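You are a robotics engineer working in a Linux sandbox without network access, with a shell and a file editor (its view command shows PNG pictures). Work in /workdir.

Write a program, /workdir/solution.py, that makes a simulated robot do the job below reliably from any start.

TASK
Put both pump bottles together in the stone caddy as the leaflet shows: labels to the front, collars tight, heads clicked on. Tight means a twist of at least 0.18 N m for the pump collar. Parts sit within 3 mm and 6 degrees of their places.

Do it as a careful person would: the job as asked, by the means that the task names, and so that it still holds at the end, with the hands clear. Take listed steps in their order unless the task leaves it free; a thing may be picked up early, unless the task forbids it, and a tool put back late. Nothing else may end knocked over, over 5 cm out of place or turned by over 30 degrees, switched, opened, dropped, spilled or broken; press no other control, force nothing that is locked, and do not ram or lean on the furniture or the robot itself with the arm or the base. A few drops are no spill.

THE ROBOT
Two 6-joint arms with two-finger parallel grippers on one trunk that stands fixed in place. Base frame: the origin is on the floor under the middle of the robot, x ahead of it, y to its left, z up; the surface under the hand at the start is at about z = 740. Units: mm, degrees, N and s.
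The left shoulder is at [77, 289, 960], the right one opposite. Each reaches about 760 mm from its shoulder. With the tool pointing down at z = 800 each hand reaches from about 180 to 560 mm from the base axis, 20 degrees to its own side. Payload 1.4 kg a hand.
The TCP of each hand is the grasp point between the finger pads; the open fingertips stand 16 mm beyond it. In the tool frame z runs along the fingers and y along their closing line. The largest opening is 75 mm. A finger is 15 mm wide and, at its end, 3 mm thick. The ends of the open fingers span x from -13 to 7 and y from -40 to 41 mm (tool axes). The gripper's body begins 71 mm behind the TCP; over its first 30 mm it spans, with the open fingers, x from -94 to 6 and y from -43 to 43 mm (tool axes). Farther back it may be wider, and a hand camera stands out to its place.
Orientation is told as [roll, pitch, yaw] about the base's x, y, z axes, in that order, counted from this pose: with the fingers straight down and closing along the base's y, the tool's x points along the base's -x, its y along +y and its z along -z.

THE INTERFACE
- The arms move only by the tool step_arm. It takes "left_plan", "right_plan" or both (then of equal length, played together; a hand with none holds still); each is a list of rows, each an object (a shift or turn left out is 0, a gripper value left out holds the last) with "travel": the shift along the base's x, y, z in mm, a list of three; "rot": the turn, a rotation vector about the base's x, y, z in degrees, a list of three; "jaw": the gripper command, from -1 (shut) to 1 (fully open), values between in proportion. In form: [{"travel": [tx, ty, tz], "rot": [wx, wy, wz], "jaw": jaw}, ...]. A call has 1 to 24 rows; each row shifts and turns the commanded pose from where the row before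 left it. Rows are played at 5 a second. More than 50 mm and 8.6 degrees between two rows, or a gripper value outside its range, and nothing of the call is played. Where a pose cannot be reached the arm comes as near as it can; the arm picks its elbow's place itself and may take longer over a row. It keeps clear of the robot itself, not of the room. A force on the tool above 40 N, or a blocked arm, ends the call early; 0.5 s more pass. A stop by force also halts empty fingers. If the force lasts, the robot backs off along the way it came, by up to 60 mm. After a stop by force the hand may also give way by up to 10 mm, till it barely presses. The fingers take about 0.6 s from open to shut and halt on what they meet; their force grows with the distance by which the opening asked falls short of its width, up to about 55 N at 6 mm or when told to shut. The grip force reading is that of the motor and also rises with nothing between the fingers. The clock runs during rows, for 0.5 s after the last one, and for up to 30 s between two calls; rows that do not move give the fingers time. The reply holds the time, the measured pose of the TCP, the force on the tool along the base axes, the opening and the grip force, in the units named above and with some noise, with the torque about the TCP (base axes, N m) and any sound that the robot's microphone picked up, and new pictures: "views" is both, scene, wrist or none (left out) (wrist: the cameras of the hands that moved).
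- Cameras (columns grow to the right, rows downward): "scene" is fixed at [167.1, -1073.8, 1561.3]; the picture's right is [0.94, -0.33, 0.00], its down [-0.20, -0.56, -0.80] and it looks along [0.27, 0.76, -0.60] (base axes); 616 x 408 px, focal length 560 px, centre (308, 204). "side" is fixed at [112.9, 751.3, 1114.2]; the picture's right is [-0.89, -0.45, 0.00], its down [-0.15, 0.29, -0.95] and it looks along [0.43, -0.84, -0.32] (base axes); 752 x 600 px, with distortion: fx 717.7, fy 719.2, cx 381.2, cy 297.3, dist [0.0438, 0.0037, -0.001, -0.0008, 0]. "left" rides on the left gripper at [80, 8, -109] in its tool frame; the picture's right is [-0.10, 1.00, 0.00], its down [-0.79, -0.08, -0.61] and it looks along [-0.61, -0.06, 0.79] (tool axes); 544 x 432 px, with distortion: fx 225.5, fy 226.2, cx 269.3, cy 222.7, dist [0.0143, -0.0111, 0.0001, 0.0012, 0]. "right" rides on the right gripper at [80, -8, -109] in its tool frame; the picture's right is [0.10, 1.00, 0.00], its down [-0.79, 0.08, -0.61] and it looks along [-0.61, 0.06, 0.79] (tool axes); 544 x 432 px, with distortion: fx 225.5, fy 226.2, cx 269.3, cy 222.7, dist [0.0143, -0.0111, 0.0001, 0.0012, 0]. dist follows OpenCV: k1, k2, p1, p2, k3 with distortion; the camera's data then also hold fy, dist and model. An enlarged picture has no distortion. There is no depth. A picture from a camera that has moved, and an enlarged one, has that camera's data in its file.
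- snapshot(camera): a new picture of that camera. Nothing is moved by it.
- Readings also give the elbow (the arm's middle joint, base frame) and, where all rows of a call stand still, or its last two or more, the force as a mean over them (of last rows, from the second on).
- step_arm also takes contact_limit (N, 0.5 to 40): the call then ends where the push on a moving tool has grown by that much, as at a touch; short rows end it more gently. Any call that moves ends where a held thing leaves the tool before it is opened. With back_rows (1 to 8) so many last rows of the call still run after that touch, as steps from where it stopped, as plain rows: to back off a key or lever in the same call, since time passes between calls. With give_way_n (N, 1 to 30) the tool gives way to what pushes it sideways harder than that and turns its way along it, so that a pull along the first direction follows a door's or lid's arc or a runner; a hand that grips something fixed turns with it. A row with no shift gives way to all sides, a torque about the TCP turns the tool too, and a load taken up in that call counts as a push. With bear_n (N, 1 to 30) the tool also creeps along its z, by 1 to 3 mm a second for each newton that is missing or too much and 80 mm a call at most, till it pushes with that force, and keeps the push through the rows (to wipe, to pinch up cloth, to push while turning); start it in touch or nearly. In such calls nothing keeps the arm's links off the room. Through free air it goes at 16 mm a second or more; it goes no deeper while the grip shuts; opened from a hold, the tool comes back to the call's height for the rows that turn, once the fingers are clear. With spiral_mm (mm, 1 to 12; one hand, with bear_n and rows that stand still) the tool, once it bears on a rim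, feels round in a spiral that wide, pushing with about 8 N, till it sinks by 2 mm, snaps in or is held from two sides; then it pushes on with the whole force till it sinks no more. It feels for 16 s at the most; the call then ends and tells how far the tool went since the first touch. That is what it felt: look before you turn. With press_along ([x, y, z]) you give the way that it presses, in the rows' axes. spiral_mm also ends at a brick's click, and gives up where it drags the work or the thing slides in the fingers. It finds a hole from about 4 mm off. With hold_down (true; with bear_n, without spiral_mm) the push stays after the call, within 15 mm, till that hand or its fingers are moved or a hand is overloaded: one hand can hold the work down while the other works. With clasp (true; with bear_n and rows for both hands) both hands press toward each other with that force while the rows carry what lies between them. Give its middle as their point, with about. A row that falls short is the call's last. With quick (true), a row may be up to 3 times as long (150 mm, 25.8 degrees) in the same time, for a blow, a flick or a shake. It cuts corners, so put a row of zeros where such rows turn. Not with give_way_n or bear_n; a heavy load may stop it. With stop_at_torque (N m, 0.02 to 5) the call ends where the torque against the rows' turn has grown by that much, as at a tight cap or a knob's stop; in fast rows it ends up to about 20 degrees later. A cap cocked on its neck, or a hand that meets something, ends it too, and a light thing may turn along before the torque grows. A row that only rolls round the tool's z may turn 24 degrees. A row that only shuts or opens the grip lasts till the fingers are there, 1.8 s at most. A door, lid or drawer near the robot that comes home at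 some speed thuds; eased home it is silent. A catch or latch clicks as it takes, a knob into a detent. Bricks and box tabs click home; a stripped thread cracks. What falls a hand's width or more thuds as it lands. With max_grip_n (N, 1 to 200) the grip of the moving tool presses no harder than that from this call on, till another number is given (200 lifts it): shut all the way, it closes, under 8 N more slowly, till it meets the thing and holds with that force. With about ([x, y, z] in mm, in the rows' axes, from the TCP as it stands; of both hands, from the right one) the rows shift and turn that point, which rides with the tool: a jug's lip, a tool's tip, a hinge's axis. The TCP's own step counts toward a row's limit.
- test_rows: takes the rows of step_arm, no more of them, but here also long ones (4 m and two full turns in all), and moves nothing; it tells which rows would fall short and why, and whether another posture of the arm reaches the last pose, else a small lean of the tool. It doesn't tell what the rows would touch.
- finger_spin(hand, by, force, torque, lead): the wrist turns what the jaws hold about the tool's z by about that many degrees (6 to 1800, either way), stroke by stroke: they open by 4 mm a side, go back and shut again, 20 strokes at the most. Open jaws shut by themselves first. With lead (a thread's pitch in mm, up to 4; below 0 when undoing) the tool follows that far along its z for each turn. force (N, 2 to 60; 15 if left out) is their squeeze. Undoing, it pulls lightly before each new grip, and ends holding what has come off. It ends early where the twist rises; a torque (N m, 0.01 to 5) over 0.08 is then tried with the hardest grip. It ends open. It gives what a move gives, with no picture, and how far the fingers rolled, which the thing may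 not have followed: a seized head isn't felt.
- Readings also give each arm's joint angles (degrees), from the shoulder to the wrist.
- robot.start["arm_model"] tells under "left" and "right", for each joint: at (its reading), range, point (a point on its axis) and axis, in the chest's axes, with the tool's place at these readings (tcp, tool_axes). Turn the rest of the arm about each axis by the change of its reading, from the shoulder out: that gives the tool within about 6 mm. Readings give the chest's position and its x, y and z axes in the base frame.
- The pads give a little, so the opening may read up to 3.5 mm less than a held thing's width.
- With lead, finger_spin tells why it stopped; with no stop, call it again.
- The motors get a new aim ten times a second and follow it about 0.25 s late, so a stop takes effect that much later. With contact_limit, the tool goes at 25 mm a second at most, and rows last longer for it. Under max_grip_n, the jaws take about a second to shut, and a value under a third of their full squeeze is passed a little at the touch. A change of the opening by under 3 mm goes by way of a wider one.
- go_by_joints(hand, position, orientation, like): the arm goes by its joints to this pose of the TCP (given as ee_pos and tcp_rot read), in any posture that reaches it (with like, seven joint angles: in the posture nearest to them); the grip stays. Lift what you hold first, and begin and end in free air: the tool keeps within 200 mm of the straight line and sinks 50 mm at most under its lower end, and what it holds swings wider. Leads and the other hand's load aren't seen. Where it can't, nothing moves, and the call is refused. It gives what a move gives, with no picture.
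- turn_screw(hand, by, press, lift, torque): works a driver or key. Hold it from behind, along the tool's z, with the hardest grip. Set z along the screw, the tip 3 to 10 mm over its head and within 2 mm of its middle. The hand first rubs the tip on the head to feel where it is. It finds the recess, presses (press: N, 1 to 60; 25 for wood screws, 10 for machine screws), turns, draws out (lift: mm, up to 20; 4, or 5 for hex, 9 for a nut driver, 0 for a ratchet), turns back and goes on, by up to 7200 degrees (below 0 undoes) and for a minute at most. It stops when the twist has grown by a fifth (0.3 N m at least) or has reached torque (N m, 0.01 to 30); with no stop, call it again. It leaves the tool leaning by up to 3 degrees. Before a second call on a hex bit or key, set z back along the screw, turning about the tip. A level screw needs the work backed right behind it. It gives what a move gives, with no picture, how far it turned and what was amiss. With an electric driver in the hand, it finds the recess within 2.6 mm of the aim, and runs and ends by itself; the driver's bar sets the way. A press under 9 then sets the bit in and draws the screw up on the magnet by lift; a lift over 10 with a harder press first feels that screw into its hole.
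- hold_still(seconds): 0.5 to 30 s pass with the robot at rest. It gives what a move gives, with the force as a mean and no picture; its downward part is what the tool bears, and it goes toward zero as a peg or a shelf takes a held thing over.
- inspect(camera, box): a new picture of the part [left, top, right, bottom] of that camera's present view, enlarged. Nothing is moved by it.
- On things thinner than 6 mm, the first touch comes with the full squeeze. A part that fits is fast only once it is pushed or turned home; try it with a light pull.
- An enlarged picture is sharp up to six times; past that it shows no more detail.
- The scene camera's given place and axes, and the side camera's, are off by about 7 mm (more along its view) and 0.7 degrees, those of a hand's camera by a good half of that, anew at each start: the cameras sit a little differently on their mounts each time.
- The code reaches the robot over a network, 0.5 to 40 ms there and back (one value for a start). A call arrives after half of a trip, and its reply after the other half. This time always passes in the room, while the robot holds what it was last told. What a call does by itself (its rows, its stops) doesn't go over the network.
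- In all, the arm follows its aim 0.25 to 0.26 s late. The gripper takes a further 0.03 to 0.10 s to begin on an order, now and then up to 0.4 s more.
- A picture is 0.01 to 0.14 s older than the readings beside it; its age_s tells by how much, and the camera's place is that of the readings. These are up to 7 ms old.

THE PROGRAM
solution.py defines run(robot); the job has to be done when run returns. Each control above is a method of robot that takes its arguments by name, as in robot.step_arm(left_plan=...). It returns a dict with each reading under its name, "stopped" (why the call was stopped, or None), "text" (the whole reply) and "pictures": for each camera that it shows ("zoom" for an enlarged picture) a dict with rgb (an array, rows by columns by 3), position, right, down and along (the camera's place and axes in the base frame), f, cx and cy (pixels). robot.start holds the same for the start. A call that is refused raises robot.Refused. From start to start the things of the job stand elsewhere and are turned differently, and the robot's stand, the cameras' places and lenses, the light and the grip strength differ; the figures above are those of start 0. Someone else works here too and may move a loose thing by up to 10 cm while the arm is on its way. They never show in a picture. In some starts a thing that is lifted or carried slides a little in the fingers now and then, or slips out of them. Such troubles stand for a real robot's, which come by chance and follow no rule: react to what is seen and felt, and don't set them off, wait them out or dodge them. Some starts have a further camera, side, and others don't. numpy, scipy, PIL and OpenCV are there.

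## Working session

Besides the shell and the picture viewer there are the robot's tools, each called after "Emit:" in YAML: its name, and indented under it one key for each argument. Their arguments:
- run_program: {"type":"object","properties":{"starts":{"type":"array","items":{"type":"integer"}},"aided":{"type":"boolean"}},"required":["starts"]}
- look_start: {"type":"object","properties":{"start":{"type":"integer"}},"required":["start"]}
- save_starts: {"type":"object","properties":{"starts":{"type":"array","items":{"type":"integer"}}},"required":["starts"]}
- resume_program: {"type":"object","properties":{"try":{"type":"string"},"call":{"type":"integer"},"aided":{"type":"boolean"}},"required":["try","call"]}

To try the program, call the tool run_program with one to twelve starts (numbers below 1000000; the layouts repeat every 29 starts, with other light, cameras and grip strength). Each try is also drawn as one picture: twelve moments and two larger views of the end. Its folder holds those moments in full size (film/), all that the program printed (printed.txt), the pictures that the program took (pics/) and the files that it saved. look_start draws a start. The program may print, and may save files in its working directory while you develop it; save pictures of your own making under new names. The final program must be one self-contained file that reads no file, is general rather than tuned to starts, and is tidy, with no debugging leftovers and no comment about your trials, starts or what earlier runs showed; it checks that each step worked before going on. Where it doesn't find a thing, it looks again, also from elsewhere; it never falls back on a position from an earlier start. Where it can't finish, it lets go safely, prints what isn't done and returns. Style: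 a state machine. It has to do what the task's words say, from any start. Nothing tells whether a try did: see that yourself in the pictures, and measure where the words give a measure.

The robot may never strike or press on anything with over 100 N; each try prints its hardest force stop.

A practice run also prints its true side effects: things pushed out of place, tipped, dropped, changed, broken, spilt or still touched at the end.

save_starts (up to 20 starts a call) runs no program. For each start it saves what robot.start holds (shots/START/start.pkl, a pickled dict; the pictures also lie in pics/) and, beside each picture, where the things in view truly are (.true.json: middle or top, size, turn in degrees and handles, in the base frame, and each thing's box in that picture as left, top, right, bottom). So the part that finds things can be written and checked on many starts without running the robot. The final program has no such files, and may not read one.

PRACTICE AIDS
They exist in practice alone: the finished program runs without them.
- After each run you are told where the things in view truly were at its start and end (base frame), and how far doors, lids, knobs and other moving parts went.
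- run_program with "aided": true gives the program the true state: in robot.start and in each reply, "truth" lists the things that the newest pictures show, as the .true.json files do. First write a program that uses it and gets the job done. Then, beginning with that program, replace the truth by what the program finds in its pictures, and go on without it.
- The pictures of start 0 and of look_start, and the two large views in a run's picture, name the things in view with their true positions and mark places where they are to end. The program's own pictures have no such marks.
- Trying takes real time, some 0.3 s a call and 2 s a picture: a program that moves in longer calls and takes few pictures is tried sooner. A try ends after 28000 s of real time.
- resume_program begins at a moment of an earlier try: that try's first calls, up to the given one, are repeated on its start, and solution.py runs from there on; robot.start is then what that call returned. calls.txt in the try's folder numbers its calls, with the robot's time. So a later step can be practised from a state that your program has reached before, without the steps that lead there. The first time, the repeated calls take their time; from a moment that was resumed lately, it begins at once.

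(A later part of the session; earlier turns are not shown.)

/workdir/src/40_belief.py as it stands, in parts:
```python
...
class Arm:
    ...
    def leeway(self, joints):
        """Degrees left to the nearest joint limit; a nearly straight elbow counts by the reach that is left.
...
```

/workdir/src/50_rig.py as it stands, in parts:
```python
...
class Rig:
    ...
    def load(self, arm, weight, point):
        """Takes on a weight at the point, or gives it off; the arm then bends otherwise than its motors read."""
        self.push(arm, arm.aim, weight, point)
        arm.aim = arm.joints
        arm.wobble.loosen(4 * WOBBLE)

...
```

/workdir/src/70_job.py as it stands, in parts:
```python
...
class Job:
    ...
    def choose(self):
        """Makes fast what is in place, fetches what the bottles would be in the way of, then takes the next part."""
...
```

```bash
cd /workdir; cut -c1-150 runs/047_start3001/printed.txt | uniq -c; n=$(grep -n "SETBACK" runs/047_start3001/log.txt | head -1 | cut -d: -f1); sed -n "$((n-14)),$((n+22))p" runs/047_start3001/log.txt | cut -c1-330
```

```text
      3 Setback in approach: the right hand was held back.
      2 Setback in recover: the right arm was stopped: stopped in row 3 (right hand): the force on the tool passed its limit at 40 N (the readings are from af
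      1 Setback in recover: the right arm was stopped: stopped in row 2 (right hand): the force on the tool passed its limit at 40 N (the readings are from af
      1 Setback in recover: the right arm was stopped: stopped in row 3 (right hand): the force on the tool passed its limit at 40 N (the readings are from af
      1 Setback in approach: the right arm was stopped: stopped in row 3 (right hand): the force on the tool passed its limit at 40 N (the readings are from a
     13 Setback in recover: the right arm was stopped: stopped in row 3 (right hand): the force on the tool passed its limit at 40 N (the readings are from af
      1 Setback in approach: the barrel is not where it was.
      1 Setback in approach: the amber is not between the fingers.
      1 Both pump bottles are put together.
[64 t31 c21]   blob right grey [588. -92.] 2709 [('caddy', 17077, 0)]
[64 t31 c21]   fit 46 right caddy m1.00 s1.00 x1 step [ 1.   3.   3.5 -0.8 -0.7 -0.7] scale 2.2
[64 t31 c21]        caddy at [ 533.1 -126.9  755.6] tilt 0.0 yaw 120.7
[65 t31 c21]   fit 47 right head m0.96 s1.00 x1 step [ 2.4  2.7 -2.4  0.  -0.2 -0.5] scale 2.1
[65 t31 c21]        head at [464.3 174.5 752.4] tilt 0.0 yaw -32.5
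[66 t31 c21]   blob right grey [ 698. -125.] 251 [('barrel', 928, 83)]
[66 t31 c23] == survey
[67 t36 c23]     right 5 rows [148.7   0.1  25.6]  -> [ 371.4 -233.2 1106.1] F [-4.2 -0.7 -4.7] T [0.03, -0.03, -0.02] gap 75.1 0.0  right joints allow a turn about the tool's z of: [120.0, -120.0]
[69 t36 c24]   blob right grey [ 757. -328.] 2128 []
[69 t36 c26] KNOWN {} lea[ 906 -157]t3 cad[ 533 -126]t3 sta[ 572 -361]t3 gre[615  64]t3 bar[ 382 -458]t3 bar[ 471 -343]t3 pis[ 429 -555]t3 spr[ 388 -354]t3 spr[ 477 -491]t3 amb[449  53]t3 col[347 144]t3 col[358 -73]t3 hea[358 248]t3 pis[ 312 -163]t3 hea[464 174]t3
[69 t36 c26] == choose
[69 t36 c27] MOVE amber amber right hold 0 cost 3.4 final True lean 56.0 from [450.  54. 794.] to [ 560. -171.] pick [ 29.  65.  41.  71. -57. -90.]
[69 t36 c27] == approach
[70 t44 c27]     right 16 rows [  87.3  288.3 -208.1]  -> [471.8  61.9 899.8] F [-8.1 -1.9  0. ] T [0.25, -0.49, -0.03] gap 47.9 0.0  right joints allow a turn about the tool's z of: [10.0, -20.0]
[70 t44 c27] SETBACK approach the right hand was held back
[70 t44 c27] == recover
[72 t45 c27]     right 1 rows [0 0 0]  -> [472.3  62.3 900.7] F [-5.6 -2.6 -1.2] T [0.01, -0.02, -0.01] gap 47.9 0.1  right joints allow a turn about the tool's z of: [0.0, -20.0]
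[73 t46 c27]     right 3 rows [-1.6 -0.9 20.3]  -> [495.7  74.7 927.2] F [-10.1  -1.3  -3.9] T [0.58, -0.92, -0.03] gap 47.9 0.1  right joints allow a turn about the tool's z of: [0.0, -20.0]
[75 t47 c27]   fit 48 scene caddy m0.97 s1.00 x0 step [-0.7  1.   1.2  0.   0.  -0. ] scale 2.4
[75 t47 c27]        caddy at [ 533.2 -126.4  755.5] tilt 0.0 yaw 120.8
[76 t47 c27]   fit 49 side caddy m1.00 s0.94 x0 step [-0.9  0.7  0.8  0.1  0.   0.1] scale 3.5
[76 t47 c27]        caddy at [ 533.3 -126.2  755.6] tilt 0.1 yaw 120.8
[78 t47 c28]   blob side grey [ 753. -362.] 5856 [('barrel', 1651, 83)]
[79 t47 c28]   blob side grey [262. 143.] 932 [('collar', 1168, 0), ('head', 960, 0)]
[80 t47 c28]   blob side grey [ 260. -612.] 3166 [('collar', 1530, 0), ('head', 1298, 0)]
[82 t47 c29]   blob scene grey [ 769. -336.] 2627 [('barrel', 1522, 83)]
[83 t47 c29]   blob scene grey [397.  94.] 283 [('collar', 1094, 0), ('head', 986, 0)]
[85 t47 c29]   blob right warm [406. 101.] 14257 [('amber', 10537, 0), ('stand', 6950, 0)]
[85 t47 c30]   fit 50 right amber m0.97 s0.69 x2 step [ 0.8  1.9 -0.6  0.6  0.4 -0.4] scale 3.6
[85 t47 c30]        amber at [450.3  54.2 794.3] tilt 0.1 yaw -60.5
[86 t47 c30]   blob right grey [266. 337.] 265 []
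[86 t47 c30] KNOWN {} lea[ 906 -157]t3 cad[ 533 -125]t3 sta[ 572 -360]t3 gre[616  64]t3 bar[ 382 -457]t3 bar[ 471 -342]t3 pis[ 429 -554]t3 spr[ 388 -353]t3 spr[ 477 -491]t3 amb[450  54]t3 col[347 144]t3 col[359 -73]t3 hea[358 249]t3 pis[ 312 -162]t3 hea[464 175]t3
[86 t47 c30] == choose
[86 t47 c31] MOVE amber amber right hold 0 cost 3.9 final True lean 56.0 from [450.  54. 794.] to [ 560. -171.] pick [ 29.  65.  41.  69. -58. -90.]
[86 t47 c31] == approach
[87 t53 c31]     right 3 rows [-32.4 -20.  -31.1]  -> [474.6  61.8 898.8] F [ 4.4  3.5 -1.2] T [0.17, -0.36, -0.02] gap 47.9 0.0  right joints allow a turn about the tool's z of: [10.0, -20.0]
[87 t53 c31] SETBACK approach the right hand was held back
```

```bash
cd /workdir && grep -v "fit \|blob\|  at \[\| at \[\|KNOWN" runs/047_start3001/log.txt | sed -n '18,125p' | sed 's/joints allow a turn about the tool.s z of//' | cut -c1-210; sed -n 68,76p runs/047_start3001/calls.txt
```

```text
[70 t44 c27] == recover
[72 t45 c27]     right 1 rows [0 0 0]  -> [472.3  62.3 900.7] F [-5.6 -2.6 -1.2] T [0.01, -0.02, -0.01] gap 47.9 0.1  right : [0.0, -20.0]
[73 t46 c27]     right 3 rows [-1.6 -0.9 20.3]  -> [495.7  74.7 927.2] F [-10.1  -1.3  -3.9] T [0.58, -0.92, -0.03] gap 47.9 0.1  right : [0.0, -20.0]
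[86 t47 c30] == choose
[86 t47 c31] MOVE amber amber right hold 0 cost 3.9 final True lean 56.0 from [450.  54. 794.] to [ 560. -171.] pick [ 29.  65.  41.  69. -58. -90.]
[86 t47 c31] == approach
[87 t53 c31]     right 3 rows [-32.4 -20.  -31.1]  -> [474.6  61.8 898.8] F [ 4.4  3.5 -1.2] T [0.17, -0.36, -0.02] gap 47.9 0.0  right : [10.0, -20.0]
[87 t53 c31] SETBACK approach the right hand was held back
[87 t53 c31] == recover
[89 t54 c31]     right 1 rows [0 0 0]  -> [475.2  62.7 898.9] F [4.3 2.5 0.9] T [0.01, -0.02, 0.02] gap 47.9 0.2  right : [0.0, -20.0]
[90 t55 c31]     right 3 rows [-1.3 -0.6 19.9]  -> [499.6  76.  927.7] F [-9.8 -1.  -4. ] T [0.51, -1.0, -0.02] gap 47.9 0.1  right : [0.0, -20.0]
[103 t56 c34] == choose
[103 t56 c35] MOVE amber amber right hold 0 cost 4.8 final True lean 58.0 from [450.  54. 794.] to [ 560. -171.] pick [ 28.  66.  41.  70. -60. -91.]
[103 t56 c35] == approach
[104 t62 c35]     right 4 rows [-30.1 -18.  -16.2]  -> [483.4  63.9 908.8] F [-9.7 -0.6 -2.8] T [0.32, -0.53, -0.01] gap 47.9 0.0  right : [0.0, -20.0] | stops so far: 1, the hardest at 40 N
[104 t62 c35] SETBACK approach the right hand was held back
[104 t62 c35] == recover
[106 t63 c35]     right 1 rows [0 0 0]  -> [486.2  65.5 909.3] F [-4.3 -1.5 -1.2] T [0.08, -0.12, -0.01] gap 47.9 0.0  right : [0.0, -20.0] | stops so far: 1, the hardest at 40 N
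[107 t65 c35]     right 3 rows [-1.2 -0.8 20. ]  -> [498.5  70.9 910.1] F [-13.3  -5.5  -3.6] T [0.03, 0.01, 0.04] gap 47.9 0.0 STOP stopped in row 3 (right hand): the force on the tool passed its limit at 40 N
[107 t65 c35] SETBACK recover the right arm was stopped: stopped in row 3 (right hand): the force on the tool passed its limit at 40 N (the readings are from after the stop); the commanded pose is now the measu
[107 t65 c35] == recover
[109 t67 c35]     right 1 rows [0 0 0]  -> [497.6  70.7 909.4] F [5.3 2.  0.2] T [0.0, 0.0, 0.02] gap 47.9 0.0  right : [0.0, -20.0] | stops so far: 2, the hardest at 40 N
[110 t68 c35]     right 3 rows [-6.1 -3.3 28.8]  -> [499.1  70.2 910.5] F [ 2.7  1.4 -1.2] T [0.06, 0.01, 0.07] gap 47.9 0.0 STOP stopped in row 3 (right hand): the force on the tool passed its limit at 40 N (t
[110 t68 c35] SETBACK recover the right arm was stopped: stopped in row 3 (right hand): the force on the tool passed its limit at 40 N (the readings are from after the stop); the commanded pose is now the measu
[110 t68 c35] == recover
[112 t70 c35]     right 1 rows [0 0 0]  -> [499.   70.5 908.5] F [-15.4  -6.4  -4.1] T [0.04, -0.06, -0.01] gap 47.9 0.1  right : [0.0, -20.0] | stops so far: 3, the hardest at 40 N
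[113 t71 c35]     right 3 rows [-5.5 -3.  27.8]  -> [498.7  69.3 902.9] F [ 4.2  2.  -1.7] T [-0.08, 0.05, -0.04] gap 47.9 0.1 STOP stopped in row 2 (right hand): the force on the tool passed its limit at 40 N 
[113 t71 c35] SETBACK recover the right arm was stopped: stopped in row 2 (right hand): the force on the tool passed its limit at 40 N (the readings are from after the stop); the commanded pose is now the measu
[113 t71 c35] == recover
[115 t72 c35]     right 1 rows [0 0 0]  -> [497.7  69.  900.4] F [ 6.9  2.2 -1.1] T [-0.02, 0.06, -0.01] gap 47.9 0.1  right : [0.0, -20.0] | stops so far: 4, the hardest at 40 N
[116 t74 c35]     right 3 rows [-5.7 -3.2 27.5]  -> [502.4  71.3 922.5] F [ 7.1  2.3 -0.7] T [-0.09, 0.03, -0.06] gap 47.9 0.1 STOP stopped in row 3 (right hand): the force on the tool passed its limit at 40 N 
[116 t74 c35] SETBACK recover the right arm was stopped: stopped in row 3 (right hand): the force on the tool passed its limit at 40 N (the readings are from after the stop); the commanded pose is now the measu
[116 t74 c35] == recover
[118 t75 c35]     right 1 rows [0 0 0]  -> [501.7  70.8 921.7] F [2.6 0.8 0.5] T [0.0, 0.01, 0.02] gap 47.9 0.1  right : [0.0, -20.0] | stops so far: 5, the hardest at 40 N
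[119 t76 c35]     right 3 rows [-6.8 -4.1 28.5]  -> [497.   68.4 950.7] F [-3.7  0.2 -1.5] T [0.04, -0.12, -0.02] gap 47.9 0.1  right : [0.0, -20.0] | stops so far: 5, the hardest at 40 N
[131 t76 c37] == choose
[131 t76 c38] MOVE amber amber right hold 1 cost 5.85 final True lean 56.0 from [450.  54. 794.] to [ 560. -171.] pick [ 29.  65.  40.  70. -58. -90.]
[131 t76 c38] == approach
[132 t82 c38]     right 3 rows [-31.7 -13.4 -49.1]  -> [497.7  71.7 909.8] F [-15.3  -6.3  -2.5] T [0.03, 0.02, -0.01] gap 43.8 0.0 STOP stopped in row 3 (right hand): the force on the tool passed its limit at 
[132 t82 c38] SETBACK approach the right arm was stopped: stopped in row 3 (right hand): the force on the tool passed its limit at 40 N (the readings are from after the stop); the commanded pose is now the meas
[132 t82 c38] == recover
[134 t83 c38]     right 1 rows [0 0 0]  -> [497.8  72.  908.3] F [-1.3 -1.3 -0.8] T [0.02, 0.0, -0.01] gap 43.8 0.0  right : [0.0, -20.0] | stops so far: 6, the hardest at 40 N
[135 t84 c38]     right 3 rows [-3.5 -2.  18.8]  -> [499.6  71.6 909.6] F [ 6.6  3.  -1.7] T [-0.02, 0.01, 0.03] gap 43.8 0.1 STOP stopped in row 3 (right hand): the force on the tool passed its limit at 40 N (
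[135 t84 c38] SETBACK recover the right arm was stopped: stopped in row 3 (right hand): the force on the tool passed its limit at 40 N (the readings are from after the stop); the commanded pose is now the measu
[135 t84 c38] == recover
[137 t86 c38]     right 1 rows [0 0 0]  -> [500.5  72.1 909.8] F [-7.8 -3.4 -1.4] T [0.02, -0.04, 0.01] gap 43.8 0.1  right : [0.0, -20.0] | stops so far: 7, the hardest at 40 N
[138 t87 c38]     right 3 rows [-3.3 -2.  19.6]  -> [499.7  71.  908.5] F [ 0.   0.9 -2.8] T [-0.08, 0.02, 0.0] gap 43.8 0.2 STOP stopped in row 3 (right hand): the force on the tool passed its limit at 40 N (t
[138 t87 c38] SETBACK recover the right arm was stopped: stopped in row 3 (right hand): the force on the tool passed its limit at 40 N (the readings are from after the stop); the commanded pose is now the measu
[138 t87 c38] == recover
[140 t88 c38]     right 1 rows [0 0 0]  -> [498.8  70.8 906.9] F [ 4.8  2.8 -1. ] T [-0.01, 0.04, -0.02] gap 43.8 0.0  right : [0.0, -20.0] | stops so far: 8, the hardest at 40 N
[141 t90 c38]     right 3 rows [-4.  -2.2 18.8]  -> [499.3  70.8 915.1] F [-4.9 -1.6 -5.3] T [0.07, 0.02, 0.0] gap 43.8 0.1 STOP stopped in row 3 (right hand): the force on the tool passed its limit at 40 N (th
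[141 t90 c38] SETBACK recover the right arm was stopped: stopped in row 3 (right hand): the force on the tool passed its limit at 40 N (the readings are from after the stop); the commanded pose is now the measu
[141 t90 c38] == recover
[143 t92 c38]     right 1 rows [0 0 0]  -> [496.5  70.  896.5] F [-6.8 -2.6 -4.8] T [-0.1, -0.02, -0.04] gap 43.8 0.1 STOP stopped in row 1 (right hand): the force on the tool passed its limit at 40 N (the read
[144 t93 c38]     right 3 rows [-3.1 -1.9 19.7]  -> [499.8  71.  907.3] F [ 9.2  3.8 -0.3] T [-0.05, 0.05, -0.03] gap 43.8 0.0 STOP stopped in row 3 (right hand): the force on the tool passed its limit at 40 N 
[144 t93 c38] SETBACK recover the right arm was stopped: stopped in row 3 (right hand): the force on the tool passed its limit at 40 N (the readings are from after the stop); the commanded pose is now the measu
[144 t93 c38] == recover
[146 t94 c38]     right 1 rows [0 0 0]  -> [500.3  71.5 909.3] F [-5.6 -1.8  0.4] T [0.0, 0.0, -0.01] gap 43.8 0.1  right : [0.0, -20.0] | stops so far: 11, the hardest at 40 N
[147 t96 c38]     right 3 rows [-5.3 -3.  30.8]  -> [497.7  70.2 898.5] F [ 2.7  0.7 -3.5] T [0.02, 0.03, 0.01] gap 43.8 0.1 STOP stopped in row 3 (right hand): the force on the tool passed its limit at 40 N (t
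[147 t96 c38] SETBACK recover the right arm was stopped: stopped in row 3 (right hand): the force on the tool passed its limit at 40 N (the readings are from after the stop); the commanded pose is now the measu
[147 t96 c38] == recover
[149 t97 c38]     right 1 rows [0 0 0]  -> [497.6  70.3 899.9] F [-2.4 -1.7  0.5] T [0.01, -0.02, -0.01] gap 43.8 0.0  right : [0.0, -20.0] | stops so far: 12, the hardest at 40 N
[150 t98 c38]     right 3 rows [-5.1 -3.  30.5]  -> [501.9  72.1 912.6] F [ 5.9  2.1 -0.1] T [-0.15, 0.03, 0.01] gap 43.8 0.1 STOP stopped in row 3 (right hand): the force on the tool passed its limit at 40 N (
[150 t98 c38] SETBACK recover the right arm was stopped: stopped in row 3 (right hand): the force on the tool passed its limit at 40 N (the readings are from after the stop); the commanded pose is now the measu
[150 t98 c38] == recover
[152 t100 c38]     right 1 rows [0 0 0]  -> [500.8  71.6 911.2] F [ 5.6  2.5 -0.1] T [0.0, 0.04, 0.02] gap 43.8 0.0  right : [0.0, -20.0] | stops so far: 13, the hardest at 40 N
[153 t101 c38]     right 3 rows [-6.7 -3.8 28.2]  -> [503.9  72.  928.4] F [ 4.2  2.7 -0.9] T [-0.08, 0.04, -0.01] gap 43.8 0.1 STOP stopped in row 3 (right hand): the force on the tool passed its limit at 40 N
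[153 t101 c38] SETBACK recover the right arm was stopped: stopped in row 3 (right hand): the force on the tool passed its limit at 40 N (the readings are from after the stop); the commanded pose is now the meas
[153 t101 c38] == recover
[155 t103 c38]     right 1 rows [0 0 0]  -> [503.9  72.1 929.7] F [-5.3 -1.3 -0.5] T [0.01, -0.05, 0.0] gap 43.8 0.1  right : [0.0, -20.0] | stops so far: 14, the hardest at 40 N
[156 t104 c38]     right 3 rows [-6.8 -3.9 29.9]  -> [501.6  70.8 922.7] F [6.1 3.5 0.1] T [-0.05, 0.03, -0.01] gap 43.8 0.1 STOP stopped in row 3 (right hand): the force on the tool passed its limit at 40 N (t
[156 t104 c38] SETBACK recover the right arm was stopped: stopped in row 3 (right hand): the force on the tool passed its limit at 40 N (the readings are from after the stop); the commanded pose is now the meas
[156 t104 c38] == recover
[158 t105 c38]     right 1 rows [0 0 0]  -> [501.7  71.  922.8] F [-3.3 -1.4 -1.2] T [0.02, 0.02, 0.0] gap 43.8 0.0  right : [0.0, -20.0] | stops so far: 15, the hardest at 40 N
[159 t106 c38]     right 3 rows [-4.1 -2.3 19.5]  -> [501.4  69.9 929.1] F [6.3 2.2 0.5] T [-0.08, 0.05, -0.01] gap 43.8 0.1 STOP stopped in row 3 (right hand): the force on the tool passed its limit at 40 N (t
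[159 t106 c38] SETBACK recover the right arm was stopped: stopped in row 3 (right hand): the force on the tool passed its limit at 40 N (the readings are from after the stop); the commanded pose is now the meas
[159 t106 c38] == recover
[161 t108 c38]     right 1 rows [0 0 0]  -> [502.   70.3 930.3] F [-5.9 -2.8 -1.9] T [-0.02, -0.07, 0.04] gap 43.8 0.0  right : [0.0, -20.0] | stops so far: 16, the hardest at 40 N
[162 t110 c38]     right 3 rows [-4.1 -2.4 19.9]  -> [502.2  72.  933.5] F [-4.8 -2.  -6.1] T [0.05, 0.01, 0.02] gap 43.8 0.0 STOP stopped in row 3 (right hand): the force on the tool passed its limit at 40 N (
[162 t110 c38] SETBACK recover the right arm was stopped: stopped in row 3 (right hand): the force on the tool passed its limit at 40 N (the readings are from after the stop); the commanded pose is now the meas
[162 t110 c38] == recover
[164 t111 c38]     right 1 rows [0 0 0]  -> [502.3  72.2 934. ] F [-5.1 -2.1 -1.2] T [0.02, -0.02, 0.04] gap 43.8 0.1  right : [0.0, -20.0] | stops so far: 17, the hardest at 40 N
[165 t112 c38]     right 3 rows [-6.8 -3.9 29.3]  -> [503.3  72.3 936.3] F [-1.5 -1.4 -3.4] T [-0.06, 0.01, -0.03] gap 43.8 0.1 STOP stopped in row 3 (right hand): the force on the tool passed its limit at 40 N
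[165 t112 c38] SETBACK recover the right arm was stopped: stopped in row 3 (right hand): the force on the tool passed its limit at 40 N (the readings are from after the stop); the commanded pose is now the meas
[165 t112 c38] == recover
[167 t114 c38]     right 1 rows [0 0 0]  -> [503.1  72.7 936.1] F [2.9 0.6 0.3] T [0.0, 0.02, 0.01] gap 43.8 0.1  right : [0.0, -20.0] | stops so far: 18, the hardest at 40 N
[168 t115 c38]     right 3 rows [-4.7 -2.5 19.2]  -> [500.2  70.4 928.2] F [ 1.4  1.  -1.1] T [-0.02, 0.01, 0.02] gap 43.8 0.1 STOP stopped in row 3 (right hand): the force on the tool passed its limit at 40 N 
[168 t115 c38] SETBACK recover the right arm was stopped: stopped in row 3 (right hand): the force on the tool passed its limit at 40 N (the readings are from after the stop); the commanded pose is now the meas
[168 t115 c38] == recover
[170 t116 c38]     right 1 rows [0 0 0]  -> [499.5  70.3 927.2] F [ 4.1  1.7 -0.2] T [0.01, 0.01, 0.03] gap 43.8 0.0  right : [0.0, -20.0] | stops so far: 19, the hardest at 40 N
[171 t118 c38]     right 3 rows [-4.5 -2.5 18.9]  -> [501.1  71.2 934.8] F [ 7.3  1.8 -1.1] T [-0.04, 0.04, -0.04] gap 43.8 0.0 STOP stopped in row 3 (right hand): the force on the tool passed its limit at 40 N
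[171 t118 c38] SETBACK recover the right arm was stopped: stopped in row 3 (right hand): the force on the tool passed its limit at 40 N (the readings are from after the stop); the commanded pose is now the meas
[171 t118 c38] == recover
[173 t119 c38]     right 1 rows [0 0 0]  -> [500.8  71.5 934.4] F [3.  1.2 0.4] T [-0.01, 0.01, -0.02] gap 43.8 0.1  right : [0.0, -20.0] | stops so far: 20, the hardest at 40 N
[174 t120 c38]     right 3 rows [-7.  -3.7 28.7]  -> [500.1  70.3 962.9] F [-34.9 -14.1 -12.9] T [0.2, -0.41, 0.01] gap 43.8 0.1  right : [0.0, -20.0] | stops so far: 20, the hardest at 40 N
[185 t120 c41] == choose
[185 t120 c45] MOVE barrel amber right hold 0 cost 4.51 final False lean 84.0 from [ 472. -343.  751.] to [ 498. -646.] pick [  5.  33. 116.  15.  -4. -97.]
[185 t120 c45] == approach
[186 t130 c45]     right 11 rows [ -33.7 -370.  -153.2]  -> [ 461.1 -301.6  812.9] F [0.1 0.  1.7] T [-0.01, 0.07, 0.0] gap 46.3 0.1  right : [220.0, -20.0] | stops so far: 20, the hardest at 40 N
[188 t130 c45] SETBACK approach the barrel is not where it was
[188 t130 c45] == recover
[190 t132 c45]     right 1 rows [0 0 0]  -> [ 462.  -302.5  813.2] F [2.1 0.2 0.1] T [0.0, 0.0, 0.02] gap 46.3 0.1  right : [220.0, -20.0] | stops so far: 20, the hardest at 40 N
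[191 t133 c46]     right 4 rows [-8.4 -1.9 39.4]  -> [ 453.2 -303.8  851.4] F [ 0.4 -0.3 -1.7] T [0.03, -0.02, -0.03] gap 46.3 0.1  right : [220.0, -20.0] | stops so far: 20, the hardest at 40 N
[209 t133 c54] == choose
[209 t133 c57] MOVE barrel amber right hold 2 cost 5.08 final False lean -54.0 from [ 382. -457.  751.] to [ 518. -589.] pick [-35.  22. 138.  -5. -21. -28.]
[209 t133 c57] == approach
[210 t148 c57]     right 14 rows [-101.5 -155.   -45.3]  -> [ 351.9 -460.2  807.3] F [1.1 0.  2.2] T [-0.01, 0.01, 0.01] gap 35.9 0.1  right : [150.0, -90.0] | stops so far: 20, the hardest at 40 N
[212 t150 c57]     right 3 rows [  1.9 -17.3  -6.3]  -> [ 353.1 -476.8  800.9] F [-1.   1.2  0.1] T [0.01, -0.04, 0.0] gap 35.9 0.0  right : [160.0, -80.0] | stops so far: 20, the hardest at 40 N
68 36.2 s snapshot
69 36.3 s inspect
70 43.8 s step_arm
71 44.5 s go_by_joints
72 45.2 s step_arm
73 46.4 s step_arm
74 47.2 s go_by_joints
75 47.2 s inspect
76 47.3 s inspect
```

```bash
cd /workdir && cat src/30_arm.py; sed -n 1,112p src/00_head.py | grep -n "def aloft" -A8
```

```text
# ---------------------------------------------------------------------------- kinematics

HANDS = ("left", "right")
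SIDE = {"left": 1, "right": -1}
SHOULDER = {"left": np.array([60.0, 300.0, 960.0]), "right": np.array([60.0, -300.0, 960.0])}
UPPER_ARM, FOREARM, WRIST, SHOULDER_OFFSET, FOREARM_BEND = 264.0, 252.24, 74.0, 20.0, 13.76
WRIST_TO_TCP = np.array([44.0, 0.0, 166.3])
LOWEST = np.array([-148.0, -88.0, 20.0, -88.0, -88.0, -118.0])
HIGHEST = np.array([148.0, 118.0, 175.0, 88.0, 88.0, 118.0])
WRIST_STOP = 90.0
STIFFNESS = np.array([300.0, 300, 300, 20, 20, 20])  # N m per radian
TOOL_DOWN = spin(Y, 180)


def links(joints):
    """The poses of upper arm, forearm, wrist and tool, seen from the shoulder, for one posture or many."""
    upper = spin(Z, joints[..., 0]) @ shift(x=SHOULDER_OFFSET) @ spin(Y, joints[..., 1])
    forearm = upper @ shift(z=UPPER_ARM) @ spin(Y, joints[..., 2] - FOREARM_BEND)
    wrist = forearm @ shift(z=FOREARM) @ spin(Y, joints[..., 3] + FOREARM_BEND)
    tool = wrist @ shift(z=WRIST) @ spin(X, joints[..., 4]) @ spin(Z, joints[..., 5]) @ shift(*WRIST_TO_TCP)
    return upper, forearm, wrist, tool


def forward(joints):
    return links(joints)[-1]


def inverse(tools):
    """Joint angles for tool poses seen from the shoulder. Beyond reach the elbow comes out under its range."""
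    turn = tools[..., :3, :3]
    wrist = tools[..., :3, 3] - turn @ WRIST_TO_TCP
    bearing = np.arctan2(wrist[..., 1], wrist[..., 0])
    cos, sin = np.cos(bearing)[..., None], np.sin(bearing)[..., None]
    outward, across = cos * turn[..., 0, :] + sin * turn[..., 1, :], cos * turn[..., 1, :] - sin * turn[..., 0, :]
    pitch = np.arctan2(outward[..., 2], turn[..., 2, 2]) % (2 * math.pi)
    out = np.hypot(wrist[..., 0], wrist[..., 1]) - SHOULDER_OFFSET - WRIST * np.sin(pitch)
    high = wrist[..., 2] - WRIST * np.cos(pitch)
    stretch = (out ** 2 + high ** 2 - UPPER_ARM ** 2 - FOREARM ** 2) / (2 * UPPER_ARM * FOREARM)
    bend = np.arccos(np.clip(stretch, -1, 1))
    upper = np.arctan2(out, high) - np.arctan2(FOREARM * np.sin(bend), UPPER_ARM + FOREARM * np.cos(bend))
    elbow = bend + FOREARM_BEND * DEG - np.maximum(stretch - 1, 0)
    sideways, roll = -np.arcsin(np.clip(across[..., 2], -1, 1)), np.arctan2(across[..., 0], across[..., 1])
    return np.degrees(np.stack([bearing, upper, elbow, pitch - upper - elbow, sideways, roll], -1))


def yielding(joints, force, point):
    """How far the soft joints give way to an upward force at a point seen from the shoulder."""
    steps = forward(joints + 0.01 * np.eye(6)) @ inv(forward(joints))
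    levers = (apply(steps, [point])[:, 0, 2] - point[2]) / (10 * DEG)
    return np.degrees(force * levers / STIFFNESS)


# Sections of a finger: z, x of its sloping edge, thickness. Its straight edge is at FINGER_FRONT.
FINGER = np.array([[16, -6, 2.5], [-12, -31, 6.5], [-27, -45, 13], [-40, -60, 19], [-51, -94, 24], [-68, -94, 24]])
FINGER_FRONT = 6.0
PAD = np.array([-1.5, 0.0, 8.0])
FULL_GAP, EMPTY_GAP = 75.0, 1.8
TIP_BALLS = 16
LINK_BALLS = [np.array([(0, 0, z, 48.0) for z in np.linspace(0, UPPER_ARM, 6)]),
              np.array([(0, 0, z, 45.0) for z in np.linspace(50, FOREARM, 5)]),
              np.array([(50, 0, 0, 45.0), (50, 0, WRIST, 45.0)])]


@functools.lru_cache
def hand_balls(gap):
    """Balls (x, y, z, radius) in the tool frame that fill the fingers, the gripper and its camera.

    They are the more generous the farther they lie from the pads, where the pose is known best.
    The first TIP_BALLS of them are the fingertips.
    """
    balls = []
    for z in (14.5, 9, 3, -4, -12, -22, -33, -45, -58):
        back, thick = (np.interp(-z, -FINGER[:, 0], FINGER[:, k]) for k in (1, 2))
        count = 2 + int((FINGER_FRONT - back - thick) / max(14, 1.3 * thick))
        for x in np.linspace(back + thick / 2, FINGER_FRONT - thick / 2, count):
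            balls += [(x, side * (gap + thick) / 2, z, thick / 2) for side in (-1, 1)]
    balls += [(-88, side * (gap / 2 + y), -58, 8) for side in (-1, 1) for y in (5, 19)]
    balls += [(x, y, -78, 15) for x in (-84, -58, -31, -5) for y in (-32, -11, 11, 32)]
    balls += [(-44, 0, z, 30) for z in (-105, -135, -165)] + [(-83, 0, -98, 18)]
    balls += [(x, 0, -120, 12) for x in (0, 20, 40, 60)]
    balls += [(88 + x, y, z - 120, 7.5) for x, z in ((8, 1), (-1, 8), (-8, -1), (1, -8)) for y in (-13, 0, 13)]
    balls = np.array(balls, float)
    balls[:, 3] += 0.025 * norm(balls[:, [0, 2]] - PAD[[0, 2]], axis=1)
    return balls


def aloft(tools, height):
    """Tool poses drawn back upwards, as steeply as open fingers can slide off what is between them."""
    closing, raised = tools[..., :3, Y], np.array(tools)
    raised[..., :3, 3] += height * unit(UP - closing * closing[..., 2:])
    return raised


def place_balls(poses, balls):
    places = apply(poses, balls[:, :3])
    return np.concatenate([places, np.broadcast_to(balls[:, 3:], places.shape[:-1] + (1,))], -1)
```

```bash
cd /workdir && cat > tmp/s.py <<'E'
from dev.ld import *
import glob
np.set_printoptions(precision=1,suppress=True,linewidth=200)
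run='047_start3001'
fs=sorted(glob.glob(f'runs/{run}/st/*.pkl'),key=lambda f:int(f.split('/')[-1].split('_')[0]))
for f in fs[:16]+fs[24:34]+fs[-1:]:
    job=load(f[5:]);a=job.scene.arms[1]
    print(f.split('/')[-1],a.joints,'aim',a.aim,'off',a.linkage.offsets,'lee',a.leeway(a.joints).round(1),a.leeway(a.aim).round(1))
E
export OMP_NUM_THREADS=1 OPENBLAS_NUM_THREADS=1; python -m tmp.s; python -m tmp.snaps 047_start3001 76 130
```

```text
69_choose.pkl [12.1  4.8 70.3 81.5  0.  -0.2] aim [12.   5.  70.1 81.9 -0.  -0. ] off [ 0.   0.4  0.6  2.   1.  -0.6] lee 6.4 6.0
70_recover.pkl [ 29.1  65.5  31.5  75.9 -57.1 -90. ] aim [ 29.1  65.5  31.7  80.1 -57.1 -90.1] off [ 0.   0.4  0.6  2.   1.  -0.6] lee 5.1 5.3
86_choose.pkl [ 29.   66.5  25.6  72.3 -56.9 -90.1] aim [ 29.1  65.5  26.   71.6 -56.9 -89.7] off [0.3 0.5 0.7 2.1 1.4 0.4] lee 1.7 2.0
87_recover.pkl [ 28.8  66.1  30.9  75.6 -57.8 -89.9] aim [ 28.7  65.6  31.5  78.4 -57.8 -89.8] off [0.3 0.5 0.7 2.1 1.4 0.4] lee 4.8 5.2
103_choose.pkl [ 28.8  66.9  26.3  71.7 -57.7 -90.2] aim [ 28.8  66.5  27.4  71.3 -57.8 -89.8] off [0.3 0.5 0.7 2.1 1.4 0.4] lee 2.1 2.6
104_recover.pkl [ 28.1  66.2  29.6  74.6 -59.9 -91.2] aim [ 28.2  66.1  31.5  78.8 -59.8 -90.7] off [0.3 0.5 0.7 2.1 1.4 0.4] lee 3.9 5.2
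107_recover.pkl [ 28.   67.5  27.6  70.9 -59.9 -90.8] aim [ 28.   67.5  27.6  70.9 -59.9 -90.8] off [0.3 0.5 0.7 2.1 1.4 0.4] lee 2.7 2.7
110_recover.pkl [ 27.9  67.8  26.8  71.5 -60.  -91.1] aim [ 27.9  67.8  26.8  71.5 -60.  -91.1] off [0.3 0.5 0.7 2.1 1.4 0.4] lee 2.3 2.3
113_recover.pkl [ 27.8  68.5  27.1  71.4 -59.9 -91.2] aim [ 27.8  68.5  27.1  71.4 -59.9 -91.2] off [0.3 0.5 0.7 2.1 1.4 0.4] lee 2.5 2.5
116_recover.pkl [ 27.8  66.3  27.4  70.3 -60.  -91.1] aim [ 27.8  66.3  27.4  70.3 -60.  -91.1] off [0.3 0.5 0.7 2.1 1.4 0.4] lee 2.7 2.7
131_choose.pkl [ 27.7  63.6  26.5  73.3 -59.9 -91.4] aim [ 27.8  63.   27.5  72.5 -60.  -91. ] off [0.3 0.5 0.7 2.1 1.4 0.4] lee 2.2 2.7
132_recover.pkl [ 28.2  67.8  26.6  71.6 -59.3 -90.8] aim [ 28.2  67.8  26.6  71.6 -59.3 -90.8] off [0.3 0.5 0.7 2.1 1.4 0.4] lee 2.2 2.2
135_recover.pkl [ 28.1  68.1  26.2  71.4 -59.3 -90.8] aim [ 28.1  68.1  26.2  71.4 -59.3 -90.8] off [0.3 0.5 0.7 2.1 1.4 0.4] lee 2.0 2.0
138_recover.pkl [ 28.1  68.   26.7  71.2 -59.3 -90.9] aim [ 28.1  68.   26.7  71.2 -59.3 -90.9] off [0.3 0.5 0.7 2.1 1.4 0.4] lee 2.3 2.3
141_recover.pkl [ 28.1  67.3  26.4  71.7 -59.2 -90.9] aim [ 28.1  67.3  26.4  71.7 -59.2 -90.9] off [0.3 0.5 0.7 2.1 1.4 0.4] lee 2.1 2.1
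144_recover.pkl [ 28.1  67.9  27.1  70.9 -59.3 -90.9] aim [ 28.1  67.9  27.1  70.9 -59.3 -90.9] off [0.3 0.5 0.7 2.1 1.4 0.4] lee 2.5 2.5
171_recover.pkl [ 28.   64.9  27.2  71.1 -59.4 -90.9] aim [ 28.   64.9  27.2  71.1 -59.4 -90.9] off [0.3 0.5 0.7 2.1 1.4 0.4] lee 2.5 2.5
185_choose.pkl [ 27.9  63.   25.2  73.  -59.3 -91.3] aim [ 28.   62.2  26.6  72.1 -59.4 -90.9] off [0.3 0.5 0.7 2.1 1.4 0.4] lee 1.5 2.2
188_recover.pkl [  4.4  25.  116.1  23.6  -3.6 -95.8] aim [  4.6  25.4 116.4  22.4  -3.6 -96.7] off [0.3 0.5 0.7 2.1 1.4 0.4] lee 22.2 21.3
209_choose.pkl [  4.1  18.8 114.8  31.1  -3.6 -95.9] aim [  4.2  18.7 114.9  31.1  -3.7 -95.7] off [ 0.5  0.7 -0.2  2.9  1.1  0.7] lee 22.1 22.3
218_grasp.pkl [-37.3  21.9 135.3  -3.1 -21.8 -31. ] aim [-37.4  22.  135.2  -3.  -21.9 -31. ] off [0.8 1.1 0.1 3.4 1.5 1.1] lee 39.7 39.8
230_choose.pkl [-47.8  61.6  50.6  60.6 -30.8 -74.5] aim [-47.7  61.4  50.8  60.6 -30.8 -74.4] off [0.8 1.1 0.1 3.4 1.5 1.1] lee 16.2 16.3
237_grasp.pkl [  -3.8   36.4  107.1   31.8  -19.  -107.8] aim [  -3.7   36.4  107.3   31.5  -18.9 -107.7] off [ 0.9  1.3 -0.3  3.7  1.6  1.2] lee 10.2 10.3
249_choose.pkl [ 11.6  22.  120.6  27.8 -18.4 -91.7] aim [ 11.8  21.9 120.7  27.7 -18.5 -91.4] off [ 0.9  1.3 -0.3  3.7  1.6  1.2] lee 26.3 26.6
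259_grasp.pkl [-10.4 -19.6 114.3  75.5  -0.4  -1. ] aim [-10.2 -19.9 114.7  75.2  -0.1  -0.4] off [ 0.9  1.4 -0.4  3.8  1.6  1.2] lee 11.4 11.7
271_choose.pkl [-10.4 -19.6 114.3  75.5  -0.4  -0.9] aim [-10.2 -19.9 114.7  75.2  -0.1  -0.4] off [ 0.9  1.4 -0.3  3.8  1.6  1.2] lee 11.4 11.7
899_choose.pkl [25.8 34.2 65.2 52.  -2.6 -3.5] aim [25.8 34.2 65.1 52.1 -2.7 -3.4] off [ 0.5  1.3 -0.7  4.5  1.4  0.3] lee 22.6 22.6
```

View /workdir/tmp/a.png

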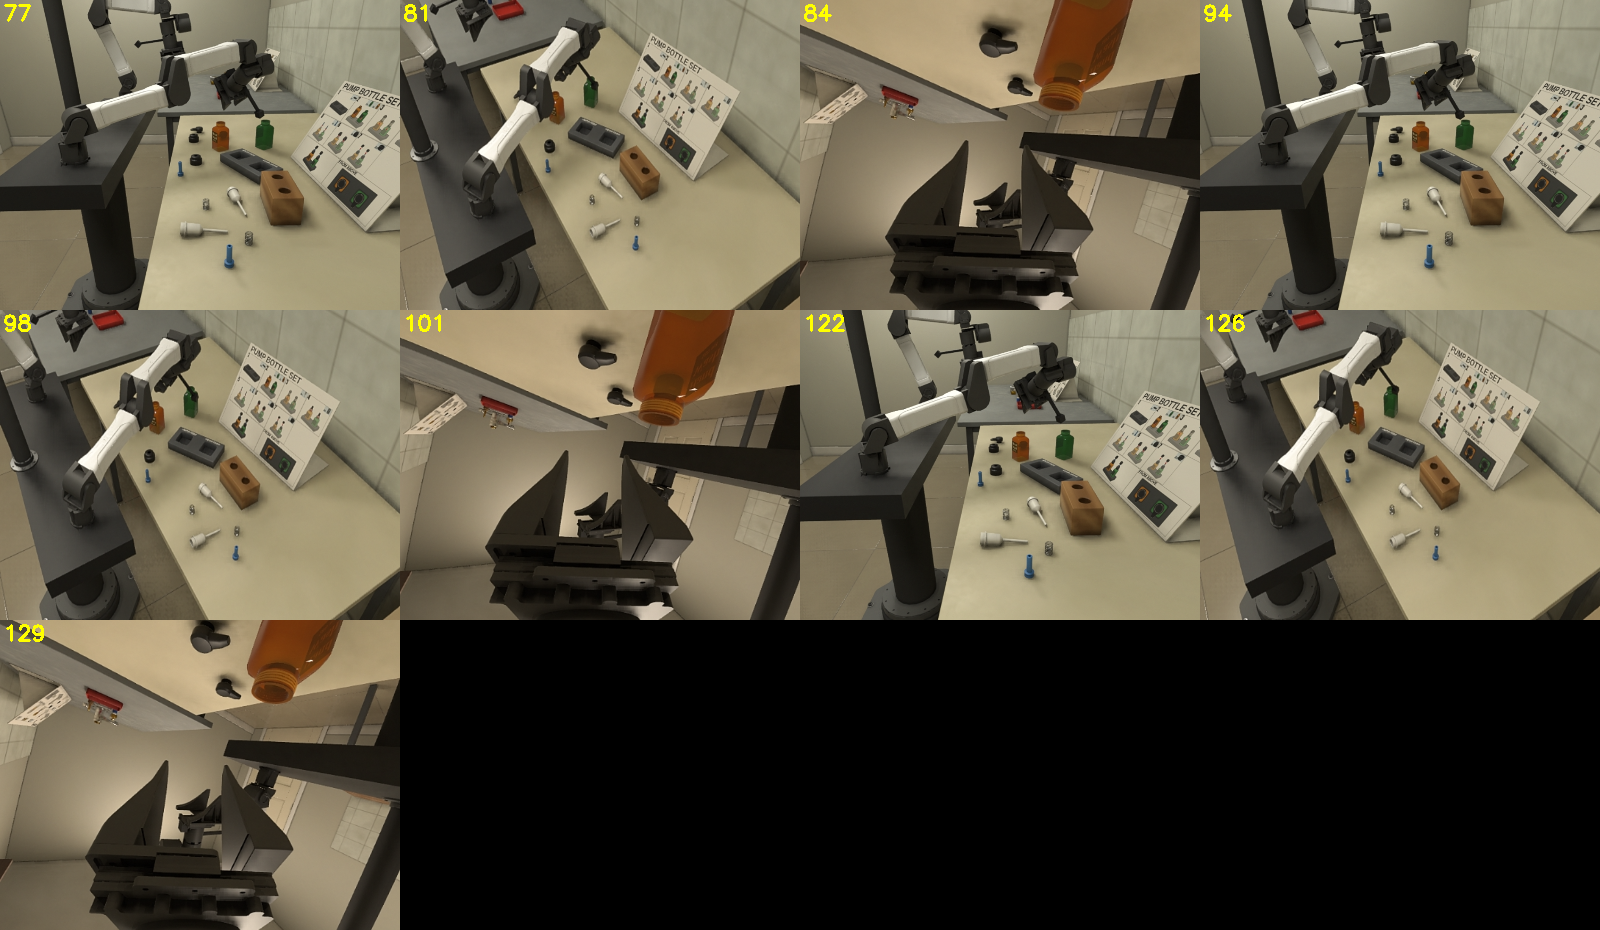

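```bash
cd /workdir && cat > tmp/s.py <<'E'
from dev.ld import *
import glob
np.set_printoptions(precision=1,suppress=True,linewidth=200)
R=[]
for run in sorted(glob.glob('runs/047_start*')+glob.glob('runs/043_start*')+glob.glob('runs/040_start*')):
    fs=sorted(glob.glob(f'{run}/st/*choose.pkl'),key=lambda f:int(f.split('/')[-1].split('_')[0]))
    try: j0,j1=load(fs[0][5:]),load(fs[-1][5:])
    except Exception as e: continue
    for a,b in zip(j0.scene.arms,j1.scene.arms):
        s=np.sqrt(np.diag(j0.scene.belief.covariance[a.linkage.block,a.linkage.block]))[3]
        R.append((a.linkage.offsets[3],s,b.linkage.offsets[3]))
R=np.array(R);R=R[R[:,2].argsort()]
print(R.T)
E
export OMP_NUM_THREADS=1 OPENBLAS_NUM_THREADS=1; python -m tmp.s; cat runs/04[037]_start*/log.txt runs/03[789]_start*/log.txt | grep MOVE | sed 's/.*MOVE \([a-z]*\).*pick \[/\1 /; s/\]//' | awk '{b=$4-13.76; g=0.5+32/b; m=(90-$5)/g; if (m<20) print int(m), $0}' | sort -n | head -50
```

```text
[[-1.  -1.1 -1.1 -1.4 -0.5 -1.2 -1.5 -0.6 -0.7 -0.  -0.4 -1.8 -1.  -1.  -0.7 -0.4  0.1 -0.3 -0.7 -0.2 -0.3 -0.5 -0.3 -0.1  0.5  0.8 -0.2 -0.6 -0.2 -0.2  0.1 -0.1  0.3 -0.2  0.5  1.  -0.1  0.5  1.6
   0.9  0.6  0.9  1.2  1.1  0.5  1.5  1.6  1.6  1.1  1.4  1.4  1.7  1.6  1.6  1.1  1.8  1.4  1.3  1.7  1.3  1.7  1.4  1.8  1.2  1.7  2.5  2.2  2.   2.2  3.2  2.   3.2]
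 [ 0.9  1.1  1.   1.1  1.1  1.   1.1  1.   1.   1.   1.1  0.6  1.   1.   1.   1.   1.1  1.   1.   1.   1.   1.   1.   1.   1.   1.1  1.   1.1  1.   1.   1.   1.   1.   1.   1.   1.   1.   1.   1.1
   1.1  1.1  1.1  1.   1.   1.   1.   1.   1.   1.   1.   1.   1.   1.   1.   1.   1.   1.   1.   1.1  1.   1.   1.   0.9  1.   1.   1.   1.   1.   1.   1.   1.1  1. ]
 [-3.4 -3.1 -2.9 -2.8 -2.7 -2.7 -2.6 -2.6 -2.1 -2.  -2.  -1.9 -1.9 -1.4 -1.4 -1.3 -1.3 -1.3 -1.2 -1.2 -1.1 -1.1 -1.1 -1.  -0.9 -0.8 -0.8 -0.7 -0.6 -0.5 -0.4 -0.3 -0.2 -0.2  0.3  0.3  0.3  0.6  0.6
   0.6  0.8  0.8  0.9  1.   1.   1.3  1.3  1.4  1.7  1.8  1.9  2.1  2.1  2.1  2.2  2.2  2.2  2.2  2.2  2.3  2.3  2.3  2.3  2.4  2.8  3.4  3.7  3.9  3.9  4.4  4.5  5.7]]
11 amber  28.  66.  41.  70. -60. -91.
11 amber  29.  65.  40.  70. -58. -90.
11 amber  29.  65.  41.  71. -57. -90.
12 amber  29.  65.  41.  69. -58. -90.
15 amber  18.  59.  50.  68. -14. 108.
15 amber  28.  63.  46.  67. -56. -89.
16 amber  18.  59.  51.  68. -14. 107.
16 barrel -18.  73.  40.  61. -11.  26.
17 barrel  -21.   82.   32.   50.   30. -113.
18 amber  30.  60.  50.  64. -50. -86.
18 barrel  59.  66.  55.  66.  10. -44.
19 barrel -32.  70.  51.  63. -21.  67.
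19 stand  4. 70. 32. 46.  2. -1.
```

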